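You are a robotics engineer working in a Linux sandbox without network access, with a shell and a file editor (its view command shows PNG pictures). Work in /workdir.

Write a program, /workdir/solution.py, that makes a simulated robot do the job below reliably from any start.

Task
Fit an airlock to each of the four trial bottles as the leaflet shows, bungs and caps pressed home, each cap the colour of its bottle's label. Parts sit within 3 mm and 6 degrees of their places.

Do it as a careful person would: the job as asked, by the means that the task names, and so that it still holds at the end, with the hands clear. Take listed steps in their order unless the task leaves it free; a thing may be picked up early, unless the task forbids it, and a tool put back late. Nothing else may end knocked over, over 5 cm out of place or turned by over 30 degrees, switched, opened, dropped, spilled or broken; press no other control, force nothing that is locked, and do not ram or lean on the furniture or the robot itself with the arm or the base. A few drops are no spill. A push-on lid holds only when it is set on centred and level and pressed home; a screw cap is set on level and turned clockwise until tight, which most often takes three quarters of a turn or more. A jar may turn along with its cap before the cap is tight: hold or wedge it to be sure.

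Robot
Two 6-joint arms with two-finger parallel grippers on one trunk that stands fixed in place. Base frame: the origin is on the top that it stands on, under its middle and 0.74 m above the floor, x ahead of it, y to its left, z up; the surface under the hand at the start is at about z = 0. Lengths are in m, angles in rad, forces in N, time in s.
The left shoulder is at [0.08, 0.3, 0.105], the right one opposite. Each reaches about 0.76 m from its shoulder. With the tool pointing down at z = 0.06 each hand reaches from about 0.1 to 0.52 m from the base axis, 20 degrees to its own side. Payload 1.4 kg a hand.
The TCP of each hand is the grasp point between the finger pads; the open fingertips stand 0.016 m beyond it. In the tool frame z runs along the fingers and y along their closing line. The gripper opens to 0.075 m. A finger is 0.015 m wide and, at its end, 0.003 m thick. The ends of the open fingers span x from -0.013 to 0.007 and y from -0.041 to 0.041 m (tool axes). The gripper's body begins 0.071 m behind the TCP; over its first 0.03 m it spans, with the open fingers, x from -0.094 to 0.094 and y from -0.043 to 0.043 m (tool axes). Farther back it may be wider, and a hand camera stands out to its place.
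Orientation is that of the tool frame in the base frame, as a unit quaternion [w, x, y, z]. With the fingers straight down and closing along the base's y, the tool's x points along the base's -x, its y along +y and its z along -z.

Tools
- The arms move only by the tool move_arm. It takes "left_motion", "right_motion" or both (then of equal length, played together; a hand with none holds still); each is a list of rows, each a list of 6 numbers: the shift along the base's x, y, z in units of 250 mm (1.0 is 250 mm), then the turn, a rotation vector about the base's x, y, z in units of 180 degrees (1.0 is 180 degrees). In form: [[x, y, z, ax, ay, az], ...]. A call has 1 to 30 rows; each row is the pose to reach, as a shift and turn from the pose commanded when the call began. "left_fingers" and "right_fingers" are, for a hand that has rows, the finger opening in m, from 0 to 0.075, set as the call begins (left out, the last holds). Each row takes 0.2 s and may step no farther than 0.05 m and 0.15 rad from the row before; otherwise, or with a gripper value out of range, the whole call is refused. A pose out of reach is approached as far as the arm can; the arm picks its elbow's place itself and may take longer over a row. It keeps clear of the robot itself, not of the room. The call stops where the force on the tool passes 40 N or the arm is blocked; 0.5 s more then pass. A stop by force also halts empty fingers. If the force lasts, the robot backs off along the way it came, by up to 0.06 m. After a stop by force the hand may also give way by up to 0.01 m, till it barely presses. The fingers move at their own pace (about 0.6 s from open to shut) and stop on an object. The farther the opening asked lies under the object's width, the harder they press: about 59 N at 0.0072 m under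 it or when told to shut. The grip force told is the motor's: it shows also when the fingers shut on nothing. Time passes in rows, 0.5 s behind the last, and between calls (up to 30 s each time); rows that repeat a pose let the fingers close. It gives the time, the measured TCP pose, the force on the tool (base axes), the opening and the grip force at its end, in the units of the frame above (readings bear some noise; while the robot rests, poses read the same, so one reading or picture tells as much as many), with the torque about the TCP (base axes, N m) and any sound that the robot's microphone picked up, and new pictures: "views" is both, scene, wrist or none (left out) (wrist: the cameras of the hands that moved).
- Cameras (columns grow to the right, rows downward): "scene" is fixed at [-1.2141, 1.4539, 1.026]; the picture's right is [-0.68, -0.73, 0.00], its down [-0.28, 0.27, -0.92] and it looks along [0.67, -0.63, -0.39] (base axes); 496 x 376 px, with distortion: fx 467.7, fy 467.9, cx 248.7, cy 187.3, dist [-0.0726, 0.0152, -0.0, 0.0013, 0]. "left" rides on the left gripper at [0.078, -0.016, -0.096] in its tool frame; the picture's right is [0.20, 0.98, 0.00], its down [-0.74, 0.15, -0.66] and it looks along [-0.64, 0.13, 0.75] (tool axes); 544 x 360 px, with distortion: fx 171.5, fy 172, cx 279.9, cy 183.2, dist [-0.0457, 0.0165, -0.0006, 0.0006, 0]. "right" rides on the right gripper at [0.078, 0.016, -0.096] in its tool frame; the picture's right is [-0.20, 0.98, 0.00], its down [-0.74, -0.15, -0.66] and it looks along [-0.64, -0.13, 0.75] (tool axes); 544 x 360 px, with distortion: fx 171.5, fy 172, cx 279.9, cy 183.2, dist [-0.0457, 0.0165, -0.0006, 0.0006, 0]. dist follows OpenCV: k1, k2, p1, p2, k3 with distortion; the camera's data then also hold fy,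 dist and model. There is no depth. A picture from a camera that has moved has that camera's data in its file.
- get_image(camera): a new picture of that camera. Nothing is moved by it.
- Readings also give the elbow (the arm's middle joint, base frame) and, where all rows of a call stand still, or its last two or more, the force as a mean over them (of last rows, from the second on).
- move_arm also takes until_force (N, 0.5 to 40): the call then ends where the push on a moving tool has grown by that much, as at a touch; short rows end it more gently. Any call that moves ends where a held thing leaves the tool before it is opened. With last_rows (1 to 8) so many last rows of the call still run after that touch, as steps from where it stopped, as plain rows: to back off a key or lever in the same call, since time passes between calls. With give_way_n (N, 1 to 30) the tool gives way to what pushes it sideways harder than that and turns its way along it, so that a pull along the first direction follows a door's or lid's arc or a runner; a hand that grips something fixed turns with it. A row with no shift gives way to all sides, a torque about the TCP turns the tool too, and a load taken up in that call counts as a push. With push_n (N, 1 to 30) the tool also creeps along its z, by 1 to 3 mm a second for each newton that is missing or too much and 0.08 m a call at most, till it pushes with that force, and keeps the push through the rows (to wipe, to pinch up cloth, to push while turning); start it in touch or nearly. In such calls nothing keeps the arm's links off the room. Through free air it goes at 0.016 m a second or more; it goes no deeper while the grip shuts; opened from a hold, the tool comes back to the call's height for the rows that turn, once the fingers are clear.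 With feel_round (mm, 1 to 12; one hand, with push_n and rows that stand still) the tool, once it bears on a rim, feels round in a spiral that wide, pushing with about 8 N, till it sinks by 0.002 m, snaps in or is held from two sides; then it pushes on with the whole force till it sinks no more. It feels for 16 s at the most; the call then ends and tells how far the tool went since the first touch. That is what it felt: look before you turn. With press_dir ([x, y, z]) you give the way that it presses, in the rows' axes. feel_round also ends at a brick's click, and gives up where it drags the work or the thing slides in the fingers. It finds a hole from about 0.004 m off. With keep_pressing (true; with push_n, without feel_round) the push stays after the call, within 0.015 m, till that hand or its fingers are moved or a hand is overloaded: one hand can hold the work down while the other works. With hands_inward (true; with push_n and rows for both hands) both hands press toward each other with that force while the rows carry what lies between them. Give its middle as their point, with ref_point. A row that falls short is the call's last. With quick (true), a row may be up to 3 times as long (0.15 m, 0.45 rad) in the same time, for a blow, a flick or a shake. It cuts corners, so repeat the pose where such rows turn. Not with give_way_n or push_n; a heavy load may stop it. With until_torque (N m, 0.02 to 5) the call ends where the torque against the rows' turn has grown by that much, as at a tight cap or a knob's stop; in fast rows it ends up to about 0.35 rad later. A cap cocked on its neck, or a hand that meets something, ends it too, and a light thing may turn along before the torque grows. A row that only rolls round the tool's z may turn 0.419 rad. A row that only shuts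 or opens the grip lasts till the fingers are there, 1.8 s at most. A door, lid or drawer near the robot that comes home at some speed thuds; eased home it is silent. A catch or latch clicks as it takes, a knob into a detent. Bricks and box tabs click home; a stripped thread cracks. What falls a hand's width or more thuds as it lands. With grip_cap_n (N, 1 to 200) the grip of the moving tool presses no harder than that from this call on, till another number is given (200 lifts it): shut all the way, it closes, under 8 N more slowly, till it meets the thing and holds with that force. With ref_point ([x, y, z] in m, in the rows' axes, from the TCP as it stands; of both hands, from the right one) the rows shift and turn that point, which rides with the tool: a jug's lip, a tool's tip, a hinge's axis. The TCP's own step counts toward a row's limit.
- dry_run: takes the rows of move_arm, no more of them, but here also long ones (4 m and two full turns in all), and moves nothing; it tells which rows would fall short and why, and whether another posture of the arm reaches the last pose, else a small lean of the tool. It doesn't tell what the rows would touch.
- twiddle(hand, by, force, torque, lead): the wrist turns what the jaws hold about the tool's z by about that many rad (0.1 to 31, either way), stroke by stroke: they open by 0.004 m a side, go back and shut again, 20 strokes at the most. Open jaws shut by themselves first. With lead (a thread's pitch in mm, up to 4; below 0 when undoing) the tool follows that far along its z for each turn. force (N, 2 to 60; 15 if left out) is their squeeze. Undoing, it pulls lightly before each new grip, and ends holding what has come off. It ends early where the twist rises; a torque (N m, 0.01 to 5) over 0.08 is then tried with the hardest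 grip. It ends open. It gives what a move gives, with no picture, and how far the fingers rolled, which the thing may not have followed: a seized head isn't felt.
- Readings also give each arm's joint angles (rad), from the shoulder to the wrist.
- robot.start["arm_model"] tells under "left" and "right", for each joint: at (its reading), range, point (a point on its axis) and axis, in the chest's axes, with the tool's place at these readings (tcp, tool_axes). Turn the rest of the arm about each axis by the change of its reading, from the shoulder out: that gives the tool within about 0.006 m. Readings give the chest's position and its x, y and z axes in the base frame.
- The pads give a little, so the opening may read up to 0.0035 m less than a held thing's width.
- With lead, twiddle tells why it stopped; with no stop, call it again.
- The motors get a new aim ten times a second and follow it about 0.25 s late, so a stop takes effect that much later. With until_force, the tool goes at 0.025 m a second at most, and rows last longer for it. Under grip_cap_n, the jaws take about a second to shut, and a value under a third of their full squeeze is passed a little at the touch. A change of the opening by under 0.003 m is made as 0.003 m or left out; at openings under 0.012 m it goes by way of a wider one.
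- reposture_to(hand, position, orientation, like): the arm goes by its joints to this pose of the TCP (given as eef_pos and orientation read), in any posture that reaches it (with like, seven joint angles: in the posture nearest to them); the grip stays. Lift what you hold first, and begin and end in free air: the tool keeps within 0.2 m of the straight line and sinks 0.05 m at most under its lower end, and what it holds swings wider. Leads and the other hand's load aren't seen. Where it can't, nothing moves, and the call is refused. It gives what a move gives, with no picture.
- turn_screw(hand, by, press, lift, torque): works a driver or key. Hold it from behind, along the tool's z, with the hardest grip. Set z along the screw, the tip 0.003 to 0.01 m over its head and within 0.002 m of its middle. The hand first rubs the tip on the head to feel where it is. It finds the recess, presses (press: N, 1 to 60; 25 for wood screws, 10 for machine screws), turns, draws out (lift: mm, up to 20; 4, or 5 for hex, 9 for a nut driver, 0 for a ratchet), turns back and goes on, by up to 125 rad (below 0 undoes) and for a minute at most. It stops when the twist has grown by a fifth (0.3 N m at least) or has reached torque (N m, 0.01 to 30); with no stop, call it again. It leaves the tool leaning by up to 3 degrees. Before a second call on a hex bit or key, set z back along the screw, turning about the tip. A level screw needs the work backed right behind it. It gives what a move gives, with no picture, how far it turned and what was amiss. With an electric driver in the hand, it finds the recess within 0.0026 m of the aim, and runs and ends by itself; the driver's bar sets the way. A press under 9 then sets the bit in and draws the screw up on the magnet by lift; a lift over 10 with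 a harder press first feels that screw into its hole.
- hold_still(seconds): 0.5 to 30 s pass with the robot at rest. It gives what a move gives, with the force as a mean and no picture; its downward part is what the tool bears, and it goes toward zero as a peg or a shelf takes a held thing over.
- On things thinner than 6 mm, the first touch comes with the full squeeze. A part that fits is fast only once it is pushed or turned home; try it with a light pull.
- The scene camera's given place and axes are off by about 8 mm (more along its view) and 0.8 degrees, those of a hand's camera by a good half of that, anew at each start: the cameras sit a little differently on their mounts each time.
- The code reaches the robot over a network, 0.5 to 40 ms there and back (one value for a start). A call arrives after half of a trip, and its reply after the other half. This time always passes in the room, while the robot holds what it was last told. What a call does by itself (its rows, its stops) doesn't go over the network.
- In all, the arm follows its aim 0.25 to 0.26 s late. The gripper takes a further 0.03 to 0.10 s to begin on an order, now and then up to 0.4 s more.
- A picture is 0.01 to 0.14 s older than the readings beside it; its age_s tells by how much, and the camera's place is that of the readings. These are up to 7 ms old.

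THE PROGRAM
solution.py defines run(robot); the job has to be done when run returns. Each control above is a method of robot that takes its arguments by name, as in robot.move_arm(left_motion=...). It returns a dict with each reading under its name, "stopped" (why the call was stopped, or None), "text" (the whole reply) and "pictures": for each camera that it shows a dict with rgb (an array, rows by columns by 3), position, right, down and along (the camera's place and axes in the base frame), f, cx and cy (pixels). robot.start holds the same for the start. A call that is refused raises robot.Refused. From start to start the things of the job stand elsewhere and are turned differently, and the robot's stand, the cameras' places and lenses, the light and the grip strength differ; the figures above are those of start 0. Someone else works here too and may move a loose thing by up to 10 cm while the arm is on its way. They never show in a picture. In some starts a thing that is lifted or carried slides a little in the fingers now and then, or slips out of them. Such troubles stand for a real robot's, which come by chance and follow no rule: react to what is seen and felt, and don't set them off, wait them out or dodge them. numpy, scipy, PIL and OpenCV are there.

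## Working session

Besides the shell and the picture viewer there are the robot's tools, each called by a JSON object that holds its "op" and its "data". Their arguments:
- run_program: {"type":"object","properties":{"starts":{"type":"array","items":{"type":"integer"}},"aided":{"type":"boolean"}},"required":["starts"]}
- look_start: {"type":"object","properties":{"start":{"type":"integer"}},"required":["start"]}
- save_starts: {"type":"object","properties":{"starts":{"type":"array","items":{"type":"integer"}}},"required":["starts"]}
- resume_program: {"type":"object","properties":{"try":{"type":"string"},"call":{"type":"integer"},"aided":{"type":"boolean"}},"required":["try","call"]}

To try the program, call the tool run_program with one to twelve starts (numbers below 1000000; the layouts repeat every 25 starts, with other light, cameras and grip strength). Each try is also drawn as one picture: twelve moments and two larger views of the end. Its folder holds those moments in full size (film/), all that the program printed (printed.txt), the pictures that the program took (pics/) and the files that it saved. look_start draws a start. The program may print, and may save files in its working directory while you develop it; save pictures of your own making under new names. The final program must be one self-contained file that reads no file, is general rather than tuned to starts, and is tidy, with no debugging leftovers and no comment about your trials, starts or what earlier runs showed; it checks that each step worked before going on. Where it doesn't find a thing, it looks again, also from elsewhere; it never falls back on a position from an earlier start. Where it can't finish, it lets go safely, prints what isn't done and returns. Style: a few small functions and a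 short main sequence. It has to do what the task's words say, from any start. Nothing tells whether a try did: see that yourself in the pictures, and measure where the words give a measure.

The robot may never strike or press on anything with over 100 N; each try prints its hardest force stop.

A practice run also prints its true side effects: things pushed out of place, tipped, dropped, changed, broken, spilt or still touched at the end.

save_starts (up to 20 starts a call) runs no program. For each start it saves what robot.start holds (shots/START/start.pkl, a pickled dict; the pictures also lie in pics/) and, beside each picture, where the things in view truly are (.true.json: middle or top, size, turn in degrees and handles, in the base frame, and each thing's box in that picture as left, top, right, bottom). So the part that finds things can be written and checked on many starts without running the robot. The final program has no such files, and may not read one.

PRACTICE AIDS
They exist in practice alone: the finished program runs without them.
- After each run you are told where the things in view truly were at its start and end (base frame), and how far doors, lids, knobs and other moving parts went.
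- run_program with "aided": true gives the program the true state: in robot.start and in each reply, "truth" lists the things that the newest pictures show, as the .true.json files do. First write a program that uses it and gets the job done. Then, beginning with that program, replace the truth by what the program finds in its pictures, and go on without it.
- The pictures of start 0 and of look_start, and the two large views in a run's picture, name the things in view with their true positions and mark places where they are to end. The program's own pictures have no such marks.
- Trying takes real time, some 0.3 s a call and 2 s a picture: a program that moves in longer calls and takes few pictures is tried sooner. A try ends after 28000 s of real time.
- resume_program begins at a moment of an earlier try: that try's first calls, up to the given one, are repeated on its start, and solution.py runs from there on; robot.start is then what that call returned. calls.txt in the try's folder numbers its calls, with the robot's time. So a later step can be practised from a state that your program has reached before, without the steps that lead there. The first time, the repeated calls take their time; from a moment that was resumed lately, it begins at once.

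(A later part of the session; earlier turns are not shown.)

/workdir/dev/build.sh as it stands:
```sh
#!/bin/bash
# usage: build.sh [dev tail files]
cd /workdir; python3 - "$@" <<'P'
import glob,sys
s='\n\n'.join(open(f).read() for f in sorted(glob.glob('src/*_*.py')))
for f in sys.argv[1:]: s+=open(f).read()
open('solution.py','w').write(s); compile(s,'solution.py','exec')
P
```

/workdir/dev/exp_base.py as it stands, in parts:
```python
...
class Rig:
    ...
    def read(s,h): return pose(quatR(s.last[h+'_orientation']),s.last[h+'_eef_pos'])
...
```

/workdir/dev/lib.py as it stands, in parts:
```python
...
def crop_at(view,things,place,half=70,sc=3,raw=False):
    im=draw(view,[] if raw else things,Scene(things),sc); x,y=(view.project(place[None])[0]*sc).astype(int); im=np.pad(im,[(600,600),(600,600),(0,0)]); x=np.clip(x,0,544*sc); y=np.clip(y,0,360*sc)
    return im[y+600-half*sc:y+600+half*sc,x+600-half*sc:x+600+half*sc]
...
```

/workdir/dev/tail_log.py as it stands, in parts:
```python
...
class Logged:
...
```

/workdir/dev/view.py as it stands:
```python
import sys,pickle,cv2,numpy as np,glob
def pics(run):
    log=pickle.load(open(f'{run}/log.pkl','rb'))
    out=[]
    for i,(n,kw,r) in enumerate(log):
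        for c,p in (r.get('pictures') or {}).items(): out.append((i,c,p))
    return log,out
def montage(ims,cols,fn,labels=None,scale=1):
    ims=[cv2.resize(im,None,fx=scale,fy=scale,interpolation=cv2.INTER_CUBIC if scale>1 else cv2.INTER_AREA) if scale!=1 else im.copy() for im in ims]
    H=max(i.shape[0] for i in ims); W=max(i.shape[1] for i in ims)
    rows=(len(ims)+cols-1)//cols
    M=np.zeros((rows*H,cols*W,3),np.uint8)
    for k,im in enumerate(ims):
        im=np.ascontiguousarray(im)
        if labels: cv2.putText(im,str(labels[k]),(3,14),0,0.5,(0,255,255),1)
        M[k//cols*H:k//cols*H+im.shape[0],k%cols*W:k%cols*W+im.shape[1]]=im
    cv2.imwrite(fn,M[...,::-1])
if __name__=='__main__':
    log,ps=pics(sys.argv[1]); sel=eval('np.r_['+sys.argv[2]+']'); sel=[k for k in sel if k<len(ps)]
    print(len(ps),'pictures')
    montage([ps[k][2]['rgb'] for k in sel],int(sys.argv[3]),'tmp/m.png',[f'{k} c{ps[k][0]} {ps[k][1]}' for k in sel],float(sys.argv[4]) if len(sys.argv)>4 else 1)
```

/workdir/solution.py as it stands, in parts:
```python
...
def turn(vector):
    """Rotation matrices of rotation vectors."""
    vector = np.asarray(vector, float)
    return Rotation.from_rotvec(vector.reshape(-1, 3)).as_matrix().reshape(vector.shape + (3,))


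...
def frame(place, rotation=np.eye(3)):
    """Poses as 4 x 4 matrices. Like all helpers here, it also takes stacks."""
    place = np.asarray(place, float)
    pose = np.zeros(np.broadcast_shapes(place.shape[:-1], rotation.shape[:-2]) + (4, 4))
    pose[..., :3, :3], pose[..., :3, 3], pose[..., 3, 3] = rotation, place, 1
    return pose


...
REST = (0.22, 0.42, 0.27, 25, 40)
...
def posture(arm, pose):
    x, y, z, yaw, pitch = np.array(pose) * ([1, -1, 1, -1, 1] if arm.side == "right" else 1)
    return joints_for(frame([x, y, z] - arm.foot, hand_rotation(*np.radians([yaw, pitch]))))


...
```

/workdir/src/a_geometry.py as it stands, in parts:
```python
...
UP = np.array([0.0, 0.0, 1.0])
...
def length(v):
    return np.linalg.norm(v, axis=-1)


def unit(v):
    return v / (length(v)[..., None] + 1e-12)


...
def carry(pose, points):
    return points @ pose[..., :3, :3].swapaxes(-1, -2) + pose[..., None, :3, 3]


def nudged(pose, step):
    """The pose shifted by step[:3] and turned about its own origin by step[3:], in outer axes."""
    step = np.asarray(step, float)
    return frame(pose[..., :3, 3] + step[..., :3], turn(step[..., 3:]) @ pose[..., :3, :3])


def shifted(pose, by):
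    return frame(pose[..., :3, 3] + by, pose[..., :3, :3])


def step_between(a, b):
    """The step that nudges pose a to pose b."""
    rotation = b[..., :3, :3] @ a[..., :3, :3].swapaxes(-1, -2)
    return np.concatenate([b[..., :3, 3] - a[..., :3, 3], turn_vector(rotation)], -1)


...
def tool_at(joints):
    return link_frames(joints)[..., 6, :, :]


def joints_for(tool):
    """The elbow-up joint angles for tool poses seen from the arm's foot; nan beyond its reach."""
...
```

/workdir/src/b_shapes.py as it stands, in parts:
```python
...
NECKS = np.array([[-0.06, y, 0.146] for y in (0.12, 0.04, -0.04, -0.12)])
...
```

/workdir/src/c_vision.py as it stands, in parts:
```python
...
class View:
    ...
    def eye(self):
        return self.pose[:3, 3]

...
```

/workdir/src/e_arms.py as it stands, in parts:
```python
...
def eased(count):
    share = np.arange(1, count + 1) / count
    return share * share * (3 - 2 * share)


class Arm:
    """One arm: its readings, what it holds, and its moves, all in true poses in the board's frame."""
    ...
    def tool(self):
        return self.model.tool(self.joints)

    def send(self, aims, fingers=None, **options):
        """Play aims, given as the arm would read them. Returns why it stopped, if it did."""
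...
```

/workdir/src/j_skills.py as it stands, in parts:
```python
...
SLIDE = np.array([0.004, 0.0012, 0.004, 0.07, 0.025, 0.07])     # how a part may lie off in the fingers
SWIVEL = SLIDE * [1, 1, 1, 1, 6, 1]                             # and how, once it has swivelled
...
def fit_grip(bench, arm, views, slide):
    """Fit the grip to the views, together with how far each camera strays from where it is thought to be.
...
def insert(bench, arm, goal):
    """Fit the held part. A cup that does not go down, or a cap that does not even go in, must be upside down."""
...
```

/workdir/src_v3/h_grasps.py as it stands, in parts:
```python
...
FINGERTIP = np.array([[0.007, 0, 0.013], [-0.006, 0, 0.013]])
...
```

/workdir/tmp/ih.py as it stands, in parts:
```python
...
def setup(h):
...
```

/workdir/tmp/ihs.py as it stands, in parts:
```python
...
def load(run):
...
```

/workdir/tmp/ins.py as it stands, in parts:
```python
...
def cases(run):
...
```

```bash
cd /workdir && export PYTHONPATH=dev:$PYTHONPATH; cat > tmp/wob.py <<'E'
import sys; sys.path.insert(0,'dev')
from lib import *
for run,n,a,b in [('122',377,377,383),('113',410,410,414),('113',445,445,451),('119',331,331,337),('106',388,388,394),('106',388,528,541),('121',370,491,509)]:
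    r='runs/029_start'+run; log=pickle.load(open(r+'/log.pkl','rb')); h=[h for h in pickle.load(open(r+'/inside.pkl','rb')) if h['n']==n][0]; o=h['origin']; neck=min(NECKS,key=lambda q:length(q[:2]-h['goal'][:2,3]))*[1,1,0]; print(run); last=None
    for i in range(a,b):
        s=[]
        for t in log[i][2].get('truth') or []:
            c=np.array(t['centre'])-o-neck
            if length(c[:2])<.012 and t['name'].split()[-1] in('cup','body','cap'): s.append(f"{t['name'].split()[-1]} {tuple(int(round(x)) for x in c*1000)}/{t['tilt']}/{t['yaw']}")
        if s!=last: print(' ',i,log[i][2].get('time'),log[i][2].get('heard',''),*s)
        last=s
print(t)
E
python3 tmp/wob.py
```

```text
122
  377 None  body (0, 0, 181)/0/-90.0 cup (0, 0, 218)/1/-89.0
  378 701.4  body (1, -1, 181)/2/-89.0 cup (-1, -2, 197)/2/-94.0
  379 705.1  body (0, 0, 181)/0/-89.0 cup (-2, 0, 197)/0/-94.0
  380 706.3  body (0, 0, 181)/0/-85.0 cup (-2, 2, 197)/0/-93.0
113
  410 None  cup (-2, -1, 216)/1/-16.0 body (0, 0, 181)/0/-115.0
  411 776.4  cup (2, 0, 197)/0/-14.0 body (0, 0, 181)/0/-115.0
113
  445 None  body (0, 0, 181)/1/3.0 cup (-1, 1, 215)/2/143.0
  446 843.8  body (1, -1, 181)/2/9.0 cup (0, 0, 197)/2/141.0
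  447 847.5  body (0, -1, 181)/0/15.0 cup (-2, 1, 197)/0/145.0
  448 848.7  body (1, -1, 181)/2/14.0 cup (-1, 0, 197)/2/145.0
  449 849.8  body (0, -1, 181)/0/14.0 cup (-2, 2, 197)/0/146.0
119
  331 None  cup (0, 1, 217)/1/108.0 body (0, 0, 181)/0/84.0
  332 646.4  cup (-1, 1, 197)/0/108.0 body (0, 0, 181)/0/93.0
  334 651.3  cup (-1, -1, 197)/2/111.0 body (0, -1, 181)/2/96.0
  335 652.4  cup (0, 1, 197)/0/111.0 body (0, 0, 181)/0/96.0
106
  388 None  cup (-2, 0, 218)/0/-145.0 body (0, 0, 181)/0/-1.0
  389 730.8  cup (-2, 2, 197)/0/-144.0 body (0, 0, 181)/0/9.0
  391 736.0  cup (-1, 0, 198)/2/-144.0 body (1, -1, 181)/2/9.0
  392 737.1  cup (-2, 2, 197)/0/-144.0 body (0, 0, 181)/0/10.0
106
  528 986.6  cup (-2, 2, 197)/0/-144.0 body (0, 0, 181)/0/10.0 cap (0, 2, 235)/1/155.0
  529 989.5  cup (-2, 2, 197)/0/-144.0 body (0, 0, 181)/0/10.0 cap (3, 7, 235)/2/155.0
  530 990.6  cup (-3, 1, 197)/2/-145.0 body (-1, -1, 181)/2/8.0 cap (-2, -3, 234)/5/155.0
  531 991.6  cup (-2, 3, 197)/0/-145.0 body (0, 0, 181)/0/8.0 cap (-1, 2, 254)/2/156.0
  535 996.2  cup (-1, 3, 197)/0/-145.0 body (0, 0, 181)/0/8.0 cap (-1, 1, 234)/3/156.0
  536 997.7  cup (-1, 3, 197)/0/-145.0 body (0, 0, 181)/0/8.0 cap (-1, 1, 238)/2/156.0
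  537 999.2  cup (0, 4, 197)/1/-144.0 body (0, 1, 181)/1/9.0 cap (0, 2, 225)/2/156.0
  538 1000.1  cup (0, 4, 197)/1/-144.0 body (0, 1, 181)/1/9.0 cap (-1, 2, 225)/1/156.0
  539 1002.0  cup (0, 3, 197)/0/-144.0 body (0, 0, 181)/0/8.0 cap (-1, 0, 225)/1/155.0
  540 1003.5 snap cup (0, 3, 197)/0/-144.0 body (0, 0, 181)/0/8.0 cap (0, 0, 224)/0/155.0
121
  491 974.5  body (0, 0, 181)/0/47.0 cup (-1, 0, 197)/0/-129.0 cap (-1, 2, 235)/1/-135.0
  492 977.5  body (0, 1, 181)/1/46.0 cup (-1, 1, 197)/1/-130.0 cap (3, 7, 235)/2/-135.0
  493 978.6  body (-1, -1, 181)/2/46.0 cup (-2, -1, 197)/2/-129.0 cap (-2, -2, 229)/8/-135.0
  494 979.5  body (0, 0, 181)/0/47.0 cup (0, 1, 197)/0/-128.0 cap (0, 0, 253)/6/-135.0
  498 984.1  body (0, 0, 181)/0/47.0 cup (0, 1, 197)/0/-128.0 cap (-2, -1, 239)/5/-135.0
  499 985.6  body (0, 0, 181)/0/47.0 cup (0, 1, 197)/0/-128.0 cap (-2, 0, 237)/5/-135.0
  500 987.1  body (0, 0, 181)/0/47.0 cup (0, 1, 197)/0/-128.0 cap (-2, -1, 239)/5/-135.0
  501 988.6  body (0, 0, 181)/0/47.0 cup (0, 1, 197)/0/-128.0 cap (-2, -2, 238)/5/-135.0
  502 990.2  body (0, 0, 181)/0/47.0 cup (0, 1, 197)/0/-128.0 cap (-1, -1, 239)/5/-135.0
  503 991.7  body (0, 0, 181)/0/47.0 cup (0, 1, 197)/0/-129.0 cap (1, 2, 233)/4/-135.0
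  504 994.6  body (1, 1, 181)/2/45.0 cup (1, 2, 197)/2/-131.0 cap (2, 2, 225)/4/-135.0
  505 995.8  body (1, 1, 181)/1/44.0 cup (1, 2, 197)/1/-131.0 cap (2, 2, 226)/4/-135.0
  506 997.7 snap body (0, 1, 181)/1/44.0 cup (0, 2, 197)/1/-131.0 cap (1, 2, 224)/1/-135.0
  507 999.6  body (0, 1, 181)/1/45.0 cup (0, 2, 197)/1/-131.0 cap (1, 2, 224)/1/-135.0
  508 1000.8  body (0, 0, 181)/0/45.0 cup (0, 1, 197)/0/-131.0 cap (0, 0, 224)/0/-135.0
{'name': 'blue airlock cap', 'centre': [0.245, -0.17, 0.224], 'size': [0.041, 0.041, 0.015], 'yaw': 27.0, 'tilt': 0, 'foot_top_z': [0.216, 0.231]}
```

```bash
cd /workdir && export PYTHONPATH=dev:$PYTHONPATH; cat > tmp/fall.py <<'E'
import sys; sys.path.insert(0,'dev')
from lib import *
R=[]
for r in sorted(glob.glob(f'runs/{sys.argv[1]}*')):
    log=pickle.load(open(r+'/log.pkl','rb'))
    for h in pickle.load(open(r+'/inside.pkl','rb')):
        o=h['origin']; neck=min(NECKS,key=lambda q:length(q[:2]-h['goal'][:2,3]))*[1,1,0]
        def at(i,k):
            for j in range(i,i-6,-1):
                for t in log[j][2].get('truth') or []:
                    c=np.array(t['centre'])-o-neck
                    if length(c[:2])<.008 and t['name'].endswith(k) and c[2]>.17: return np.r_[c*1000,t['tilt'],t['yaw']]
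        def last(k):
            for j in range(len(log)-1,0,-1):
                if at(j,k) is not None: return at(j,k)
        n=h['n']; c0,b0=at(n,'cup'),at(n,'body')
        if b0 is None or c0[3]>90: continue
        touch=any(abs((at(i,'body')[4]-b0[4]+180)%360-180)>1 or at(i,'body')[3]>0 for i in range(n,n+5))
        tip=carry(h['tool'],FINGERTIP)[:,2].min()*1000+c0[2]-(h['tool']@h['new'])[2,3]*1000
        R.append((touch,tip-227,c0[2],c0[3],*c0[:2],*(at(n+5,'cup')-c0)[:2],*(last('cup')-at(n+5,'cup'))[:2],*last('cup')[:2],int(r[-3:]),n))
R=np.array(R); np.set_printoptions(precision=2)
for t in (0,1):
    A=R[R[:,0]==t]
    if len(A): print('touch',t,len(A),'clear',np.sort(A[:,1]).round(1),'\n  z %.1f tilt %.1f'%(A[:,2].mean(),A[:,3].mean()),*[f'{nm} {A[:,i:i+2].mean(0)}{A[:,i:i+2].std(0)}' for nm,i in(('held',4),('fall',6),('cap',8),('end',10))])
print('big fall',*[f'{a[12]:.0f}/{a[13]:.0f}:{a[6:8].round()}t{a[3]:.0f}c{a[1]:.1f}' for a in R if length(a[6:8])>1.9])
print('big cap',*[f'{a[12]:.0f}/{a[13]:.0f}:{a[8:10].round()}' for a in R if length(a[8:10])>1.1])
print('end>=2.5',*[f'{a[12]:.0f}/{a[13]:.0f}:{a[10:12].round()}' for a in R if length(a[10:12])>2.5])
E
python3 tmp/fall.py 029; grep -h "slide False" runs/029*/trace.txt | wc -l; for r in runs/029*; do awk '/plan/{k=$5} /slide/{n=gsub(/\[/,"["); print k,$4,n}' $r/trace.txt; done | sed 's/red\|yellow\|green\|blue/cap/' | sort | uniq -c
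```

```text
touch 0 34 clear [0.3 0.4 0.4 0.5 0.5 0.6 0.6 0.9 1.  1.1 1.1 1.2 1.2 1.4 1.7 1.9 1.9 2.  2.1 2.2 2.2 2.2 2.3 2.3 2.4 2.7 2.8 2.9 3.  3.2 3.3 3.3 3.8 4.6] 
  z 218.6 tilt 1.1 held [-1.    0.12][0.94 0.72] fall [0.32 0.21][1.18 0.8 ] cap [ 0.03 -0.03][0.51 0.51] end [-0.65  0.29][1.26 1.07]
touch 1 13 clear [-0.5 -0.2  0.4  0.4  0.5  0.7  0.7  0.8  1.   1.2  1.8  1.9  3.9] 
  z 218.2 tilt 1.2 held [-1.23  0.15][0.7  0.86] fall [-0.38  0.38][0.74 1.21] cap [ 0.   -0.15][0.68 0.66] end [-1.62  0.38][1.   1.33]
big fall 101/301:[3. 2.]t4c2.1 104/287:[-2.  1.]t2c2.9 104/316:[2. 0.]t2c2.2 106/353:[ 0. -2.]t1c0.7 106/388:[0. 2.]t0c0.4 113/410:[4. 1.]t1c3.0 119/300:[ 2. -1.]t1c0.6 119/362:[-1.  2.]t1c1.8 122/340:[2. 1.]t0c2.3 122/377:[-2.  2.]t1c-0.5
big cap 106/388:[2. 1.] 107/406:[-1.  1.] 113/410:[-1. -1.] 121/370:[1. 1.]
end>=2.5 104/287:[-3.  1.] 106/388:[0. 3.] 111/443:[-3.  0.] 113/381:[-3.  0.] 117/406:[-3. -0.] 119/362:[-3.  1.] 122/377:[-2.  2.]
21
      9 body False 1
      4 body False 2
     48 body True 2
      1 bung False 1
     48 bung True 2
      5 cap False 1
     49 cap True 2
      2 cup False 2
     48 cup True 2
```

```bash
cd /workdir && export PYTHONPATH=dev:$PYTHONPATH; cat > tmp/tilt.py <<'E'
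import sys; sys.path.insert(0,'dev')
from lib import *
R=[]
for r in sorted(glob.glob(f'runs/{sys.argv[1]}*')):
    H=pickle.load(open(r+'/hands.pkl','rb'))
    for h in pickle.load(open(r+'/inside.pkl','rb')):
        g=[x for x in H if x['n']<h['n']][-1]
        def tt(x):
            p=(x['tool']@x['new'])[:3,3]; return min((t for t in x['truth'] if t['name'].endswith('cup')),key=lambda t:length(np.array(t['centre'])-x['origin']-p))['tilt']
        y=unit(h['tool'][:3,1]*[1,1,0]); A=np.degrees(np.array([np.cross(y,UP),y]))
        if tt(h)<90: R.append(np.r_[tt(g),A@(g['tool']@g['old'])[:3,2],A@(g['tool']@g['new'])[:3,2],tt(h),A@(h['tool']@g['old'])[:3,2],A@(h['tool']@h['new'])[:3,2],A@h['goal'][:3,2]])
R=np.array(R); np.set_printoptions(precision=1)
print('hover: true, old(pitch,roll), new | release: true, old, new, goal'); print(R[np.argsort(-R[:,5])][:int(sys.argv[2])]); print(R.mean(0),R.std(0))
for w in (0,.25,.5,.75,1):
  print(w,*['%.2f'%np.sqrt(np.mean(np.minimum(np.r_[[R[:,k]-np.hypot(*((1-m)*R[:,k+1:k+3]+m*R[:,k+3:k+5]).T) for k in (0,5)]]**2,4))) for m in (np.array([w,v]) for v in (0,.5,1))])
E
python3 tmp/tilt.py 029 22
```

```text
hover: true, old(pitch,roll), new | release: true, old, new, goal
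[[ 5.  -0.4  0.1 -0.2  0.1  6.  -0.5 -0.3 -0.3 -0.3 -0.1 -0.1]
 [ 9.  -0.1  0.5  1.   0.9  6.  -1.2 -0.2 -0.   0.3  0.   0.1]
 [ 4.   0.   0.  -0.1  0.3  4.  -0.1 -0.5 -0.2 -0.2 -0.1 -0.1]
 [ 3.  -0.4 -0.2 -0.7 -1.3  2.   0.5  1.   0.3 -0.2 -0.   0. ]
 [ 1.   0.  -0.1 -0.5 -2.7  2.   0.2  2.5 -0.3 -0.1 -0.1 -0.2]
 [ 4.  -0.1 -0.  -0.1  1.5  2.  -0.4 -2.  -0.4 -0.4 -0.1 -0.1]
 [ 2.  -0.7 -0.  -0.5 -0.2  2.   0.2 -0.1  0.4 -0.3  0.1 -0.1]
 [ 3.  -0.1  0.  -0.   1.3  2.  -0.2 -1.6 -0.1 -0.3  0.  -0. ]
 [ 2.  -0.4  0.1  0.  -0.1  2.  -0.6  0.2 -0.2 -0.  -0.1  0. ]
 [ 4.   0.6 -0.1 -3.4 -2.1  1.   3.6  1.5 -0.4 -0.5 -0.2 -0.3]
 [ 1.   0.1  0.1 -0.2  0.4  1.   0.3 -0.5 -0.  -0.2  0.  -0.1]
 [ 2.   0.1 -0.2  0.3 -1.1  1.  -0.3  1.  -0.   0.2  0.3  0.2]
 [ 1.   0.2 -0.8 -0.2 -0.4  1.   0.2 -1.  -0.2 -0.6 -0.2 -0.4]
 [ 1.   0.   0.3 -0.4 -1.3  1.  -0.1  1.8 -0.5  0.3 -0.3  0.2]
 [ 3.   0.  -0.6 -1.2 -4.1  1.   0.9  3.2 -0.3 -0.3 -0.2 -0.1]
 [ 0.  -0.3  0.5 -0.4  1.   1.  -0.1 -0.5 -0.2 -0.  -0.2 -0. ]
 [ 1.  -0.3  0.5 -0.5 -0.6  1.   0.3  1.   0.2 -0.1  0.1 -0.1]
 [ 2.   0.5  0.3  0.2 -0.9  1.   0.8  1.2  0.5 -0.   0.2 -0.2]
 [ 2.  -0.   0.1 -0.7 -1.7  1.   0.5  2.  -0.2  0.1 -0.  -0. ]
 [ 3.   0.3  0.1 -0.  -1.9  1.   0.4  2.   0.1  0.1  0.   0.2]
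 [ 4.   0.1 -0.1 -1.2  4.4  1.   1.4 -4.2  0.1  0.3  0.1  0.1]
 [ 1.  -0.2 -0.2 -0.4  1.3  1.   0.1 -1.7 -0.2 -0.2 -0.  -0.1]]
[ 2.1 -0.1  0.  -0.4 -0.   1.2  0.2 -0.1 -0.1 -0.1 -0.  -0.1] [1.6 0.3 0.3 0.6 1.6 1.3 0.7 1.6 0.2 0.2 0.1 0.1]
0 1.32 1.13 0.99
0.25 1.31 1.12 0.99
0.5 1.30 1.11 0.98
0.75 1.28 1.10 0.99
1 1.27 1.08 0.99
```

```bash
cd /workdir && export PYTHONPATH=dev:$PYTHONPATH; cat > tmp/tilt2.py <<'E'
import sys; sys.path.insert(0,'tmp')
from ins import *
def one(run):
    cv2.setNumThreads(1); out=[]
    for h in cases(run):
        x=h['hover']; b,arm,V=setup(x); V[0].pose=arm.tool@arm.model.mount; y=unit(x['tool'][:3,1]*[1,1,0]); A=np.degrees(np.array([np.cross(y,UP),y])); row=[]
        for sl in (SLIDE,SWIVEL):
            s,g,st=lib.fit_grip(b,arm,V,sl); row+=[s,*(A@(st@arm.tool@g)[:3,2])]
        w=unit(V[1].eye-arm.load.place)
        out.append(((int(run[-3:]),x['n'],x['true']['tilt'],*row,length(V[1].eye-arm.load.place)*1000,abs(w@y),w[2]),crop_at(V[1],[arm.load],arm.load.place,35,4)))
    return out
if __name__=='__main__':
    O=sum(Pool(2).map(one,[os.path.basename(r) for r in sorted(glob.glob('runs/029*'))]),[]); R=np.array([o[0] for o in O]); k=np.argsort(-np.abs(R[:,7]))[:15]
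    np.set_printoptions(precision=2); print('run n true | plain score pitch roll | swivel | dist along rise'); print(R[k]); print(np.median(np.abs(R),0))
    montage([O[i][1] for i in k],5,'tmp/m.png',[f'{R[i,0]:.0f}/{R[i,1]:.0f}' for i in k],1)
E
python3 tmp/tilt2.py
```

```text
run n true | plain score pitch roll | swivel | dist along rise
[[111.   394.     3.     0.99  -0.03  -2.29   0.58  10.26  -2.8  175.11   0.85   0.5 ]
 [117.   332.     3.     1.13  -0.92  -2.16   1.12  -4.68  -3.02 179.66   0.84   0.49]
 [106.   428.     9.     0.54   1.1    0.96   0.65   4.66   0.51 146.14   0.84   0.43]
 [111.   364.     2.     1.36  -0.7   -1.7    1.46  -3.6   -2.3  186.45   0.69   0.5 ]
 [102.   414.     4.     1.31  -1.53  -1.63   1.44  -3.15  -1.87 147.13   0.89   0.39]
 [122.   430.     3.     1.11  -0.95   1.94   1.14  -2.81   2.22 133.75   0.91   0.3 ]
 [121.   322.     1.     0.75  -0.58   0.34   0.78  -2.62  -0.12 203.23   0.77   0.55]
 [103.   321.     1.     1.33  -0.51   0.12   1.35  -2.5    0.   212.08   0.7    0.36]
 [101.   294.     4.     0.86  -0.07   0.5    0.93  -2.04   0.56 225.92   0.8    0.56]
 [121.   360.     1.     1.24  -0.65  -0.21   1.29  -1.59  -0.42 161.66   0.84   0.53]
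 [101.   378.     3.     1.09  -0.95  -4.     1.09  -1.43  -3.43 194.18   0.78   0.61]
 [111.   331.     4.     0.54  -0.57   0.37   0.94  -1.37   4.35 169.61   0.89   0.4 ]
 [104.   336.     1.     1.01  -0.58   0.55   1.01  -1.28  -0.29 135.85   0.92   0.33]
 [113.   400.     2.     1.26   0.72   1.14   1.25   1.19   1.04 196.56   0.87   0.47]
 [117.   427.     3.     1.14  -0.79   2.58   1.11  -1.18   2.55 167.12   0.79   0.36]]
[111.   365.     2.     1.13   0.41   1.14   1.12   0.82   1.2  169.32   0.85   0.45]
```

View /workdir/tmp/m.png

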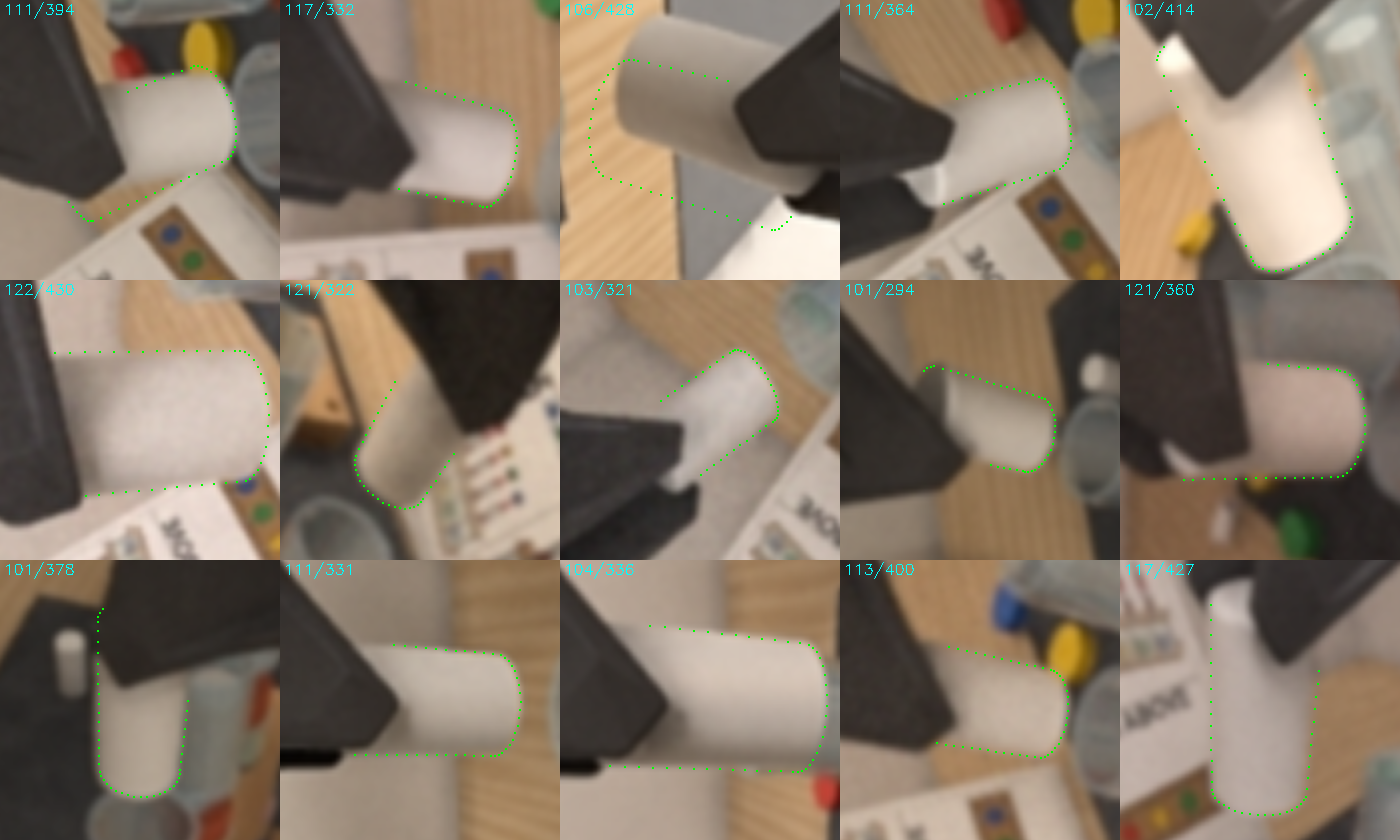

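```bash
cd /workdir && export PYTHONPATH=dev:$PYTHONPATH; python3 - <<'E'
import pickle,numpy as np
R=pickle.load(open('tmp/back.pkl','rb')); Q=np.array([b['hist'][-1][0] for _,s,a,b in R if s=='right']); print(Q[[4,5,6,7,9,11,13,20]].round(2).tolist())
E
cat > dev/e_settle.py <<'E'

POST=None
def run(robot):
    robot=Logged(robot); L,A=Arm(robot,'left'),Arm(robot,'right'); L.other,A.other=A,L; rng=np.random.default_rng(1); out=[]; P=np.array([.011,0,.037])
    tip=lambda T:carry(T,P[None])[0]
    def swing(q):
        s=joints_for(A.aim); n=int(np.abs(q-s).max()/.05)+3; A.send(tool_at(s+np.append(eased(n),1)[:,None]*(q-s)))
    def side(T,d): return tool_at(joints_for(T)+np.outer(d,np.eye(6)[0]))
    DIP=np.array([[.005],[.005],[.0025],[0],[0]])*UP
    def attempt(k,S,T):
        miss=tip(T)-tip(A.reading); full=step_between(A.reading,T)
        if S==0 or k==0: step=full*(.8 if k else 1)
        else: step=np.r_[miss*(.6 if S in(2,5) else .8),0,0,0]
        aim=nudged(A.aim,step)
        if S in(0,1,5): rows=shifted(aim,DIP)
        if S==2: rows=shifted(side(aim,[-.012,-.012,-.006,0,0]),DIP)
        if S==3: rows=[aim]*3
        if S==4: w=np.array([1,1,-.75,-.75,.5,.5,-.3,-.3,0,0]); rows=shifted(side(aim,.01*w),.004*w[:,None]*UP)
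        A.send(rows)
    swing(joints_for(shifted(A.reading,.12*UP))); A.send([A.aim]*2,.02)
    for q in np.array(POSTS):
        for S in range(6):
            T=shifted(tool_at(q),.035*UP); top=joints_for(shifted(T,.014*UP)); swing(top+rng.uniform(-1,1,6)*[.2,.03,.03,.1,.1,.2]-[0,.1,0,0,0,0]); swing(top)
            T=nudged(T,rng.normal(0,1,6)*[.0015,.0015,0,.015,.015,0]); rec=[]
            def note(): rec.append(np.r_[joints_for(A.reading),joints_for(A.aim),tip(T)-tip(A.reading),step_between(A.reading,T)[3:]])
            for k in range(7): attempt(k,S,T); note()
            T=shifted(T,-.035*UP); A.send(shifted(A.aim,-.035*np.append(eased(9),1)[:,None]*UP)); note()
            for k in range(4): attempt(k+1,S,T); note()
            out.append((S,rec))
    pickle.dump(out,open('settle.pkl','wb')); print(robot.n)
E
```

```text
[[0.86, -0.21, 1.65, 1.16, 0.55, 0.68], [1.01, -0.02, 1.49, 1.12, 0.54, 0.66], [1.09, 0.17, 1.28, 1.07, 0.48, 0.59], [1.28, 0.06, 1.83, 0.03, 0.71, 0.2], [0.76, 0.1, 1.37, 1.08, -0.54, -0.66], [1.34, 0.38, 1.31, 0.48, 0.9, 0.45], [0.5, -0.18, 1.62, 1.13, -0.57, -0.7], [1.02, 0.05, 1.42, 1.05, 0.42, 0.56]]
```

```bash
cd /workdir && sed -i 's/^POST=None/POSTS=[[0.86,-0.21,1.65,1.16,0.55,0.68],[1.28,0.06,1.83,0.03,0.71,0.2],[0.76,0.1,1.37,1.08,-0.54,-0.66],[1.34,0.38,1.31,0.48,0.9,0.45]]/' dev/e_settle.py && dev/build.sh dev/tail_log.py dev/e_settle.py
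```

```text
(no output)
```

{"op": "run_program", "data": {"starts": [101,102,104,113], "aided": true}}

```text
start 101: the program crashed; ended at 0 s after 0 calls; force stops 0; side effects: none; picture: runs/030_start101/film.png
truly, at the start (base frame, m): airlock body middle [0.395, 0.275, 0.056], turned -90.0 degrees; inner cup middle [0.306, -0.349, 0.01], turned -177.0 degrees; airlock body middle [0.328, 0.407, 0.026], turned 2.0 degrees; inner cup middle [0.514, -0.315, 0.028], turned 51.0 degrees; airlock body middle [0.498, 0.44, 0.046], turned -153.0 degrees; inner cup middle [0.541, -0.235, 0.01], turned -93.0 degrees; airlock body middle [0.348, 0.328, 0.026], turned -6.0 degrees; inner cup middle [0.466, -0.301, 0.028], turned 178.0 degrees; bored bung middle [0.494, 0.38, 0.025], turned 150.0 degrees; red airlock cap middle [0.316, -0.231, 0.017], turned -146.0 degrees; bored bung middle [0.298, 0.356, 0.025], turned 89.0 degrees; bored bung middle [0.219, 0.408, 0.025], turned -36.0 degrees; green airlock cap middle [0.247, -0.242, 0.017], turned -116.0 degrees; bored bung middle [0.421, 0.409, 0.025], turned 25.0 degrees; blue airlock cap middle [0.391, -0.188, 0.017], turned -166.0 degrees; black work board middle [0.355, 0.05, 0.018], turned -90.0 degrees
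truly, at the end (base frame, m): airlock body middle [0.395, 0.275, 0.056], turned -90.0 degrees; inner cup middle [0.306, -0.349, 0.01], turned -177.0 degrees; airlock body middle [0.328, 0.407, 0.026], turned 2.0 degrees; inner cup middle [0.514, -0.315, 0.028], turned 51.0 degrees; airlock body middle [0.498, 0.44, 0.046], turned -153.0 degrees; inner cup middle [0.541, -0.235, 0.01], turned -93.0 degrees; airlock body middle [0.348, 0.328, 0.026], turned -6.0 degrees; inner cup middle [0.466, -0.301, 0.028], turned 178.0 degrees; bored bung middle [0.494, 0.38, 0.025], turned 150.0 degrees; red airlock cap middle [0.316, -0.231, 0.017], turned -146.0 degrees; bored bung middle [0.298, 0.356, 0.025], turned 89.0 degrees; bored bung middle [0.219, 0.408, 0.025], turned -36.0 degrees; green airlock cap middle [0.247, -0.242, 0.017], turned -116.0 degrees; bored bung middle [0.421, 0.409, 0.025], turned 25.0 degrees; blue airlock cap middle [0.391, -0.188, 0.017], turned -166.0 degrees; black work board middle [0.355, 0.05, 0.018], turned -90.0 degrees
Traceback (most recent call last):
  File "solution.py", line 1618, in run
    swing(joints_for(shifted(A.reading,.12*UP))); A.send([A.aim]*2,.02)
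    ~~~~~^^^^^^^^^^^^^^^^^^^^^^^^^^^^^^^^^^^^^^^
  File "solution.py", line 1605, in swing
    s=joints_for(A.aim); n=int(np.abs(q-s).max()/.05)+3; A.send(tool_at(s+np.append(eased(n),1)[:,None]*(q-s)))
                           ~~~^^^^^^^^^^^^^^^^^^^^^^^
ValueError: cannot convert float NaN to integer

start 102: the program crashed; ended at 0 s after 0 calls; force stops 0; side effects: none; picture: runs/030_start102/film.png
truly, at the start (base frame, m): airlock body middle [0.395, 0.225, 0.056], turned -90.0 degrees; inner cup middle [0.357, -0.373, 0.028], turned 55.0 degrees; airlock body middle [0.362, 0.352, 0.026], turned 14.0 degrees; inner cup middle [0.506, -0.399, 0.01], turned 179.0 degrees; airlock body middle [0.32, 0.272, 0.026], turned 77.0 degrees; inner cup middle [0.228, -0.354, 0.028], turned -77.0 degrees; airlock body middle [0.529, 0.258, 0.017], turned -78.0 degrees; inner cup middle [0.433, -0.359, 0.028], turned 91.0 degrees; bored bung middle [0.213, 0.205, 0.025], turned 45.0 degrees; red airlock cap middle [0.409, -0.299, 0.017], turned 176.0 degrees; bored bung middle [0.458, 0.354, 0.025], turned -39.0 degrees; yellow airlock cap middle [0.523, -0.329, 0.014], turned 87.0 degrees; bored bung middle [0.219, 0.127, 0.025], turned 179.0 degrees; green airlock cap middle [0.206, -0.127, 0.017], turned 124.0 degrees; bored bung middle [0.222, 0.348, 0.025], turned 47.0 degrees; blue airlock cap middle [0.303, -0.3, 0.017], turned 17.0 degrees
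truly, at the end (base frame, m): airlock body middle [0.395, 0.225, 0.056], turned -90.0 degrees; inner cup middle [0.357, -0.373, 0.028], turned 55.0 degrees; airlock body middle [0.362, 0.352, 0.026], turned 14.0 degrees; inner cup middle [0.506, -0.399, 0.01], turned 179.0 degrees; airlock body middle [0.32, 0.272, 0.026], turned 77.0 degrees; inner cup middle [0.228, -0.354, 0.028], turned -77.0 degrees; airlock body middle [0.529, 0.258, 0.017], turned -78.0 degrees; inner cup middle [0.433, -0.359, 0.028], turned 91.0 degrees; bored bung middle [0.213, 0.205, 0.025], turned 45.0 degrees; red airlock cap middle [0.409, -0.299, 0.017], turned 176.0 degrees; bored bung middle [0.458, 0.354, 0.025], turned -39.0 degrees; yellow airlock cap middle [0.523, -0.329, 0.014], turned 87.0 degrees; bored bung middle [0.219, 0.127, 0.025], turned 179.0 degrees; green airlock cap middle [0.206, -0.127, 0.017], turned 124.0 degrees; bored bung middle [0.222, 0.348, 0.025], turned 47.0 degrees; blue airlock cap middle [0.303, -0.3, 0.017], turned 17.0 degrees
Traceback (most recent call last):
  File "solution.py", line 1618, in run
    swing(joints_for(shifted(A.reading,.12*UP))); A.send([A.aim]*2,.02)
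    ~~~~~^^^^^^^^^^^^^^^^^^^^^^^^^^^^^^^^^^^^^^^
  File "solution.py", line 1605, in swing
    s=joints_for(A.aim); n=int(np.abs(q-s).max()/.05)+3; A.send(tool_at(s+np.append(eased(n),1)[:,None]*(q-s)))
                           ~~~^^^^^^^^^^^^^^^^^^^^^^^
ValueError: cannot convert float NaN to integer

start 104: the program crashed; ended at 0 s after 0 calls; force stops 0; side effects: none; picture: runs/030_start104/film.png
truly, at the start (base frame, m): inner cup middle [0.393, -0.339, 0.028], turned -88.0 degrees; airlock body middle [0.48, 0.294, 0.026], turned 65.0 degrees; inner cup middle [0.535, -0.311, 0.01], turned 83.0 degrees; airlock body middle [0.336, 0.184, 0.026], turned 2.0 degrees; inner cup middle [0.317, -0.326, 0.028], turned -143.0 degrees; airlock body middle [0.418, 0.334, 0.025], turned -14.0 degrees; inner cup middle [0.462, -0.375, 0.028], turned -46.0 degrees; bored bung middle [0.325, 0.352, 0.015], turned -12.0 degrees; red airlock cap middle [0.339, -0.41, 0.017], turned -113.0 degrees; bored bung middle [0.333, 0.264, 0.025], turned -124.0 degrees; yellow airlock cap middle [0.201, -0.216, 0.017], turned 92.0 degrees; bored bung middle [0.177, 0.196, 0.015], turned 90.0 degrees; green airlock cap middle [0.418, -0.437, 0.014], turned -18.0 degrees; bored bung middle [0.236, 0.325, 0.025], turned -55.0 degrees; blue airlock cap middle [0.235, -0.336, 0.017], turned 36.0 degrees; yeast trial stand middle [0.295, -0.05, 0.078], turned -90.0 degrees
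truly, at the end (base frame, m): inner cup middle [0.393, -0.339, 0.028], turned -88.0 degrees; airlock body middle [0.48, 0.294, 0.026], turned 65.0 degrees; inner cup middle [0.535, -0.311, 0.01], turned 83.0 degrees; airlock body middle [0.336, 0.184, 0.026], turned 2.0 degrees; inner cup middle [0.317, -0.326, 0.028], turned -143.0 degrees; airlock body middle [0.418, 0.334, 0.025], turned -14.0 degrees; inner cup middle [0.462, -0.375, 0.028], turned -46.0 degrees; bored bung middle [0.325, 0.352, 0.015], turned -12.0 degrees; red airlock cap middle [0.339, -0.41, 0.017], turned -113.0 degrees; bored bung middle [0.333, 0.264, 0.025], turned -124.0 degrees; yellow airlock cap middle [0.201, -0.216, 0.017], turned 92.0 degrees; bored bung middle [0.177, 0.196, 0.015], turned 90.0 degrees; green airlock cap middle [0.418, -0.437, 0.014], turned -18.0 degrees; bored bung middle [0.236, 0.325, 0.025], turned -55.0 degrees; blue airlock cap middle [0.235, -0.336, 0.017], turned 36.0 degrees; yeast trial stand middle [0.295, -0.05, 0.078], turned -90.0 degrees
Traceback (most recent call last):
  File "solution.py", line 1618, in run
    swing(joints_for(shifted(A.reading,.12*UP))); A.send([A.aim]*2,.02)
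    ~~~~~^^^^^^^^^^^^^^^^^^^^^^^^^^^^^^^^^^^^^^^
  File "solution.py", line 1605, in swing
    s=joints_for(A.aim); n=int(np.abs(q-s).max()/.05)+3; A.send(tool_at(s+np.append(eased(n),1)[:,None]*(q-s)))
                           ~~~^^^^^^^^^^^^^^^^^^^^^^^
ValueError: cannot convert float NaN to integer

start 113: the program crashed; ended at 0 s after 0 calls; force stops 0; side effects: none; picture: runs/030_start113/film.png
truly, at the start (base frame, m): airlock body middle [0.252, 0.413, 0.026], turned 47.0 degrees; inner cup middle [0.226, -0.255, 0.028], turned 24.0 degrees; airlock body middle [0.375, 0.446, 0.017], turned 20.0 degrees; inner cup middle [0.461, -0.329, 0.028], turned -155.0 degrees; airlock body middle [0.31, 0.344, 0.026], turned -169.0 degrees; inner cup middle [0.215, -0.162, 0.028], turned 13.0 degrees; airlock body middle [0.447, 0.52, 0.017], turned -85.0 degrees; inner cup middle [0.308, -0.305, 0.028], turned -107.0 degrees; bored bung middle [0.217, 0.153, 0.025], turned 100.0 degrees; red airlock cap middle [0.188, -0.105, 0.014], turned -140.0 degrees; bored bung middle [0.513, 0.383, 0.025], turned -5.0 degrees; yellow airlock cap middle [0.471, -0.199, 0.017], turned -64.0 degrees; bored bung middle [0.297, 0.269, 0.025], turned 58.0 degrees; green airlock cap middle [0.333, -0.243, 0.017], turned -25.0 degrees; bored bung middle [0.312, 0.447, 0.015], turned -5.0 degrees; blue airlock cap middle [0.514, -0.304, 0.017], turned -2.0 degrees
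truly, at the end (base frame, m): airlock body middle [0.252, 0.413, 0.026], turned 47.0 degrees; inner cup middle [0.226, -0.255, 0.028], turned 24.0 degrees; airlock body middle [0.375, 0.446, 0.017], turned 20.0 degrees; inner cup middle [0.461, -0.329, 0.028], turned -155.0 degrees; airlock body middle [0.31, 0.344, 0.026], turned -169.0 degrees; inner cup middle [0.215, -0.162, 0.028], turned 13.0 degrees; airlock body middle [0.447, 0.52, 0.017], turned -85.0 degrees; inner cup middle [0.308, -0.305, 0.028], turned -107.0 degrees; bored bung middle [0.217, 0.153, 0.025], turned 100.0 degrees; red airlock cap middle [0.188, -0.105, 0.014], turned -140.0 degrees; bored bung middle [0.513, 0.383, 0.025], turned -5.0 degrees; yellow airlock cap middle [0.471, -0.199, 0.017], turned -64.0 degrees; bored bung middle [0.297, 0.269, 0.025], turned 58.0 degrees; green airlock cap middle [0.333, -0.243, 0.017], turned -25.0 degrees; bored bung middle [0.312, 0.447, 0.015], turned -5.0 degrees; blue airlock cap middle [0.514, -0.304, 0.017], turned -2.0 degrees
Traceback (most recent call last):
  File "solution.py", line 1618, in run
    swing(joints_for(shifted(A.reading,.12*UP))); A.send([A.aim]*2,.02)
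    ~~~~~^^^^^^^^^^^^^^^^^^^^^^^^^^^^^^^^^^^^^^^
  File "solution.py", line 1605, in swing
    s=joints_for(A.aim); n=int(np.abs(q-s).max()/.05)+3; A.send(tool_at(s+np.append(eased(n),1)[:,None]*(q-s)))
                           ~~~^^^^^^^^^^^^^^^^^^^^^^^
ValueError: cannot convert float NaN to integer
```

```bash
cd /workdir && export PYTHONPATH=dev:$PYTHONPATH; python3 - <<'E'
s=open('dev/e_settle.py').read()
s=s.replace("swing(joints_for(shifted(A.reading,.12*UP)));","swing(joints_for(frame(A.reading[:3,3]+.05*UP,turn([0,-.15,0])@A.reading[:3,:3]))); swing(posture(A,REST));")
open('dev/e_settle.py','w').write(s)
E
dev/build.sh dev/tail_log.py dev/e_settle.py; cat > dev/fake.py <<'E'
"runs solution.py on an ideal arm, to catch slips of the pen"
import pickle,os,runpy,numpy as np
from scipy.spatial.transform import Rotation as R
g=runpy.run_path('/workdir/solution.py'); st=pickle.load(open('/workdir/shots/1/start.pkl','rb')); os.chdir('/tmp')
class Robot:
    start=st; Refused=KeyError; s={k:v for k,v in st.items() if k not in('pictures',)}; low=1
    def move_arm(s,**k):
        for h in('left','right'):
            if h+'_motion' in k:
                M=np.array(k[h+'_motion']); d=np.diff(np.vstack([np.zeros(6),M]),axis=0); assert len(M)<=30 and np.linalg.norm(d[:,:3],axis=1).max()<.2 and np.linalg.norm(d[:,3:],axis=1).max()<.15/np.pi,d
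                Robot.low=min(Robot.low,(s.s[h+'_eef_pos'][2]+.25*M[:,2]).min()) if s.s[h+'_eef_pos'][2]>.2 else Robot.low
                s.s[h+'_eef_pos']=s.s[h+'_eef_pos']+.25*M[-1,:3]; s.s[h+'_orientation']=np.roll((R.from_rotvec(np.pi*M[-1,3:])*R.from_quat(np.roll(s.s[h+'_orientation'],-1))).as_quat(),1)
        return {**s.s,'stopped':None}
g['run'](Robot()); print('lowest',Robot.low)
E
python3 dev/fake.py 2>&1 | tail -5
```

```text
341
lowest 0.23467119170197065
```

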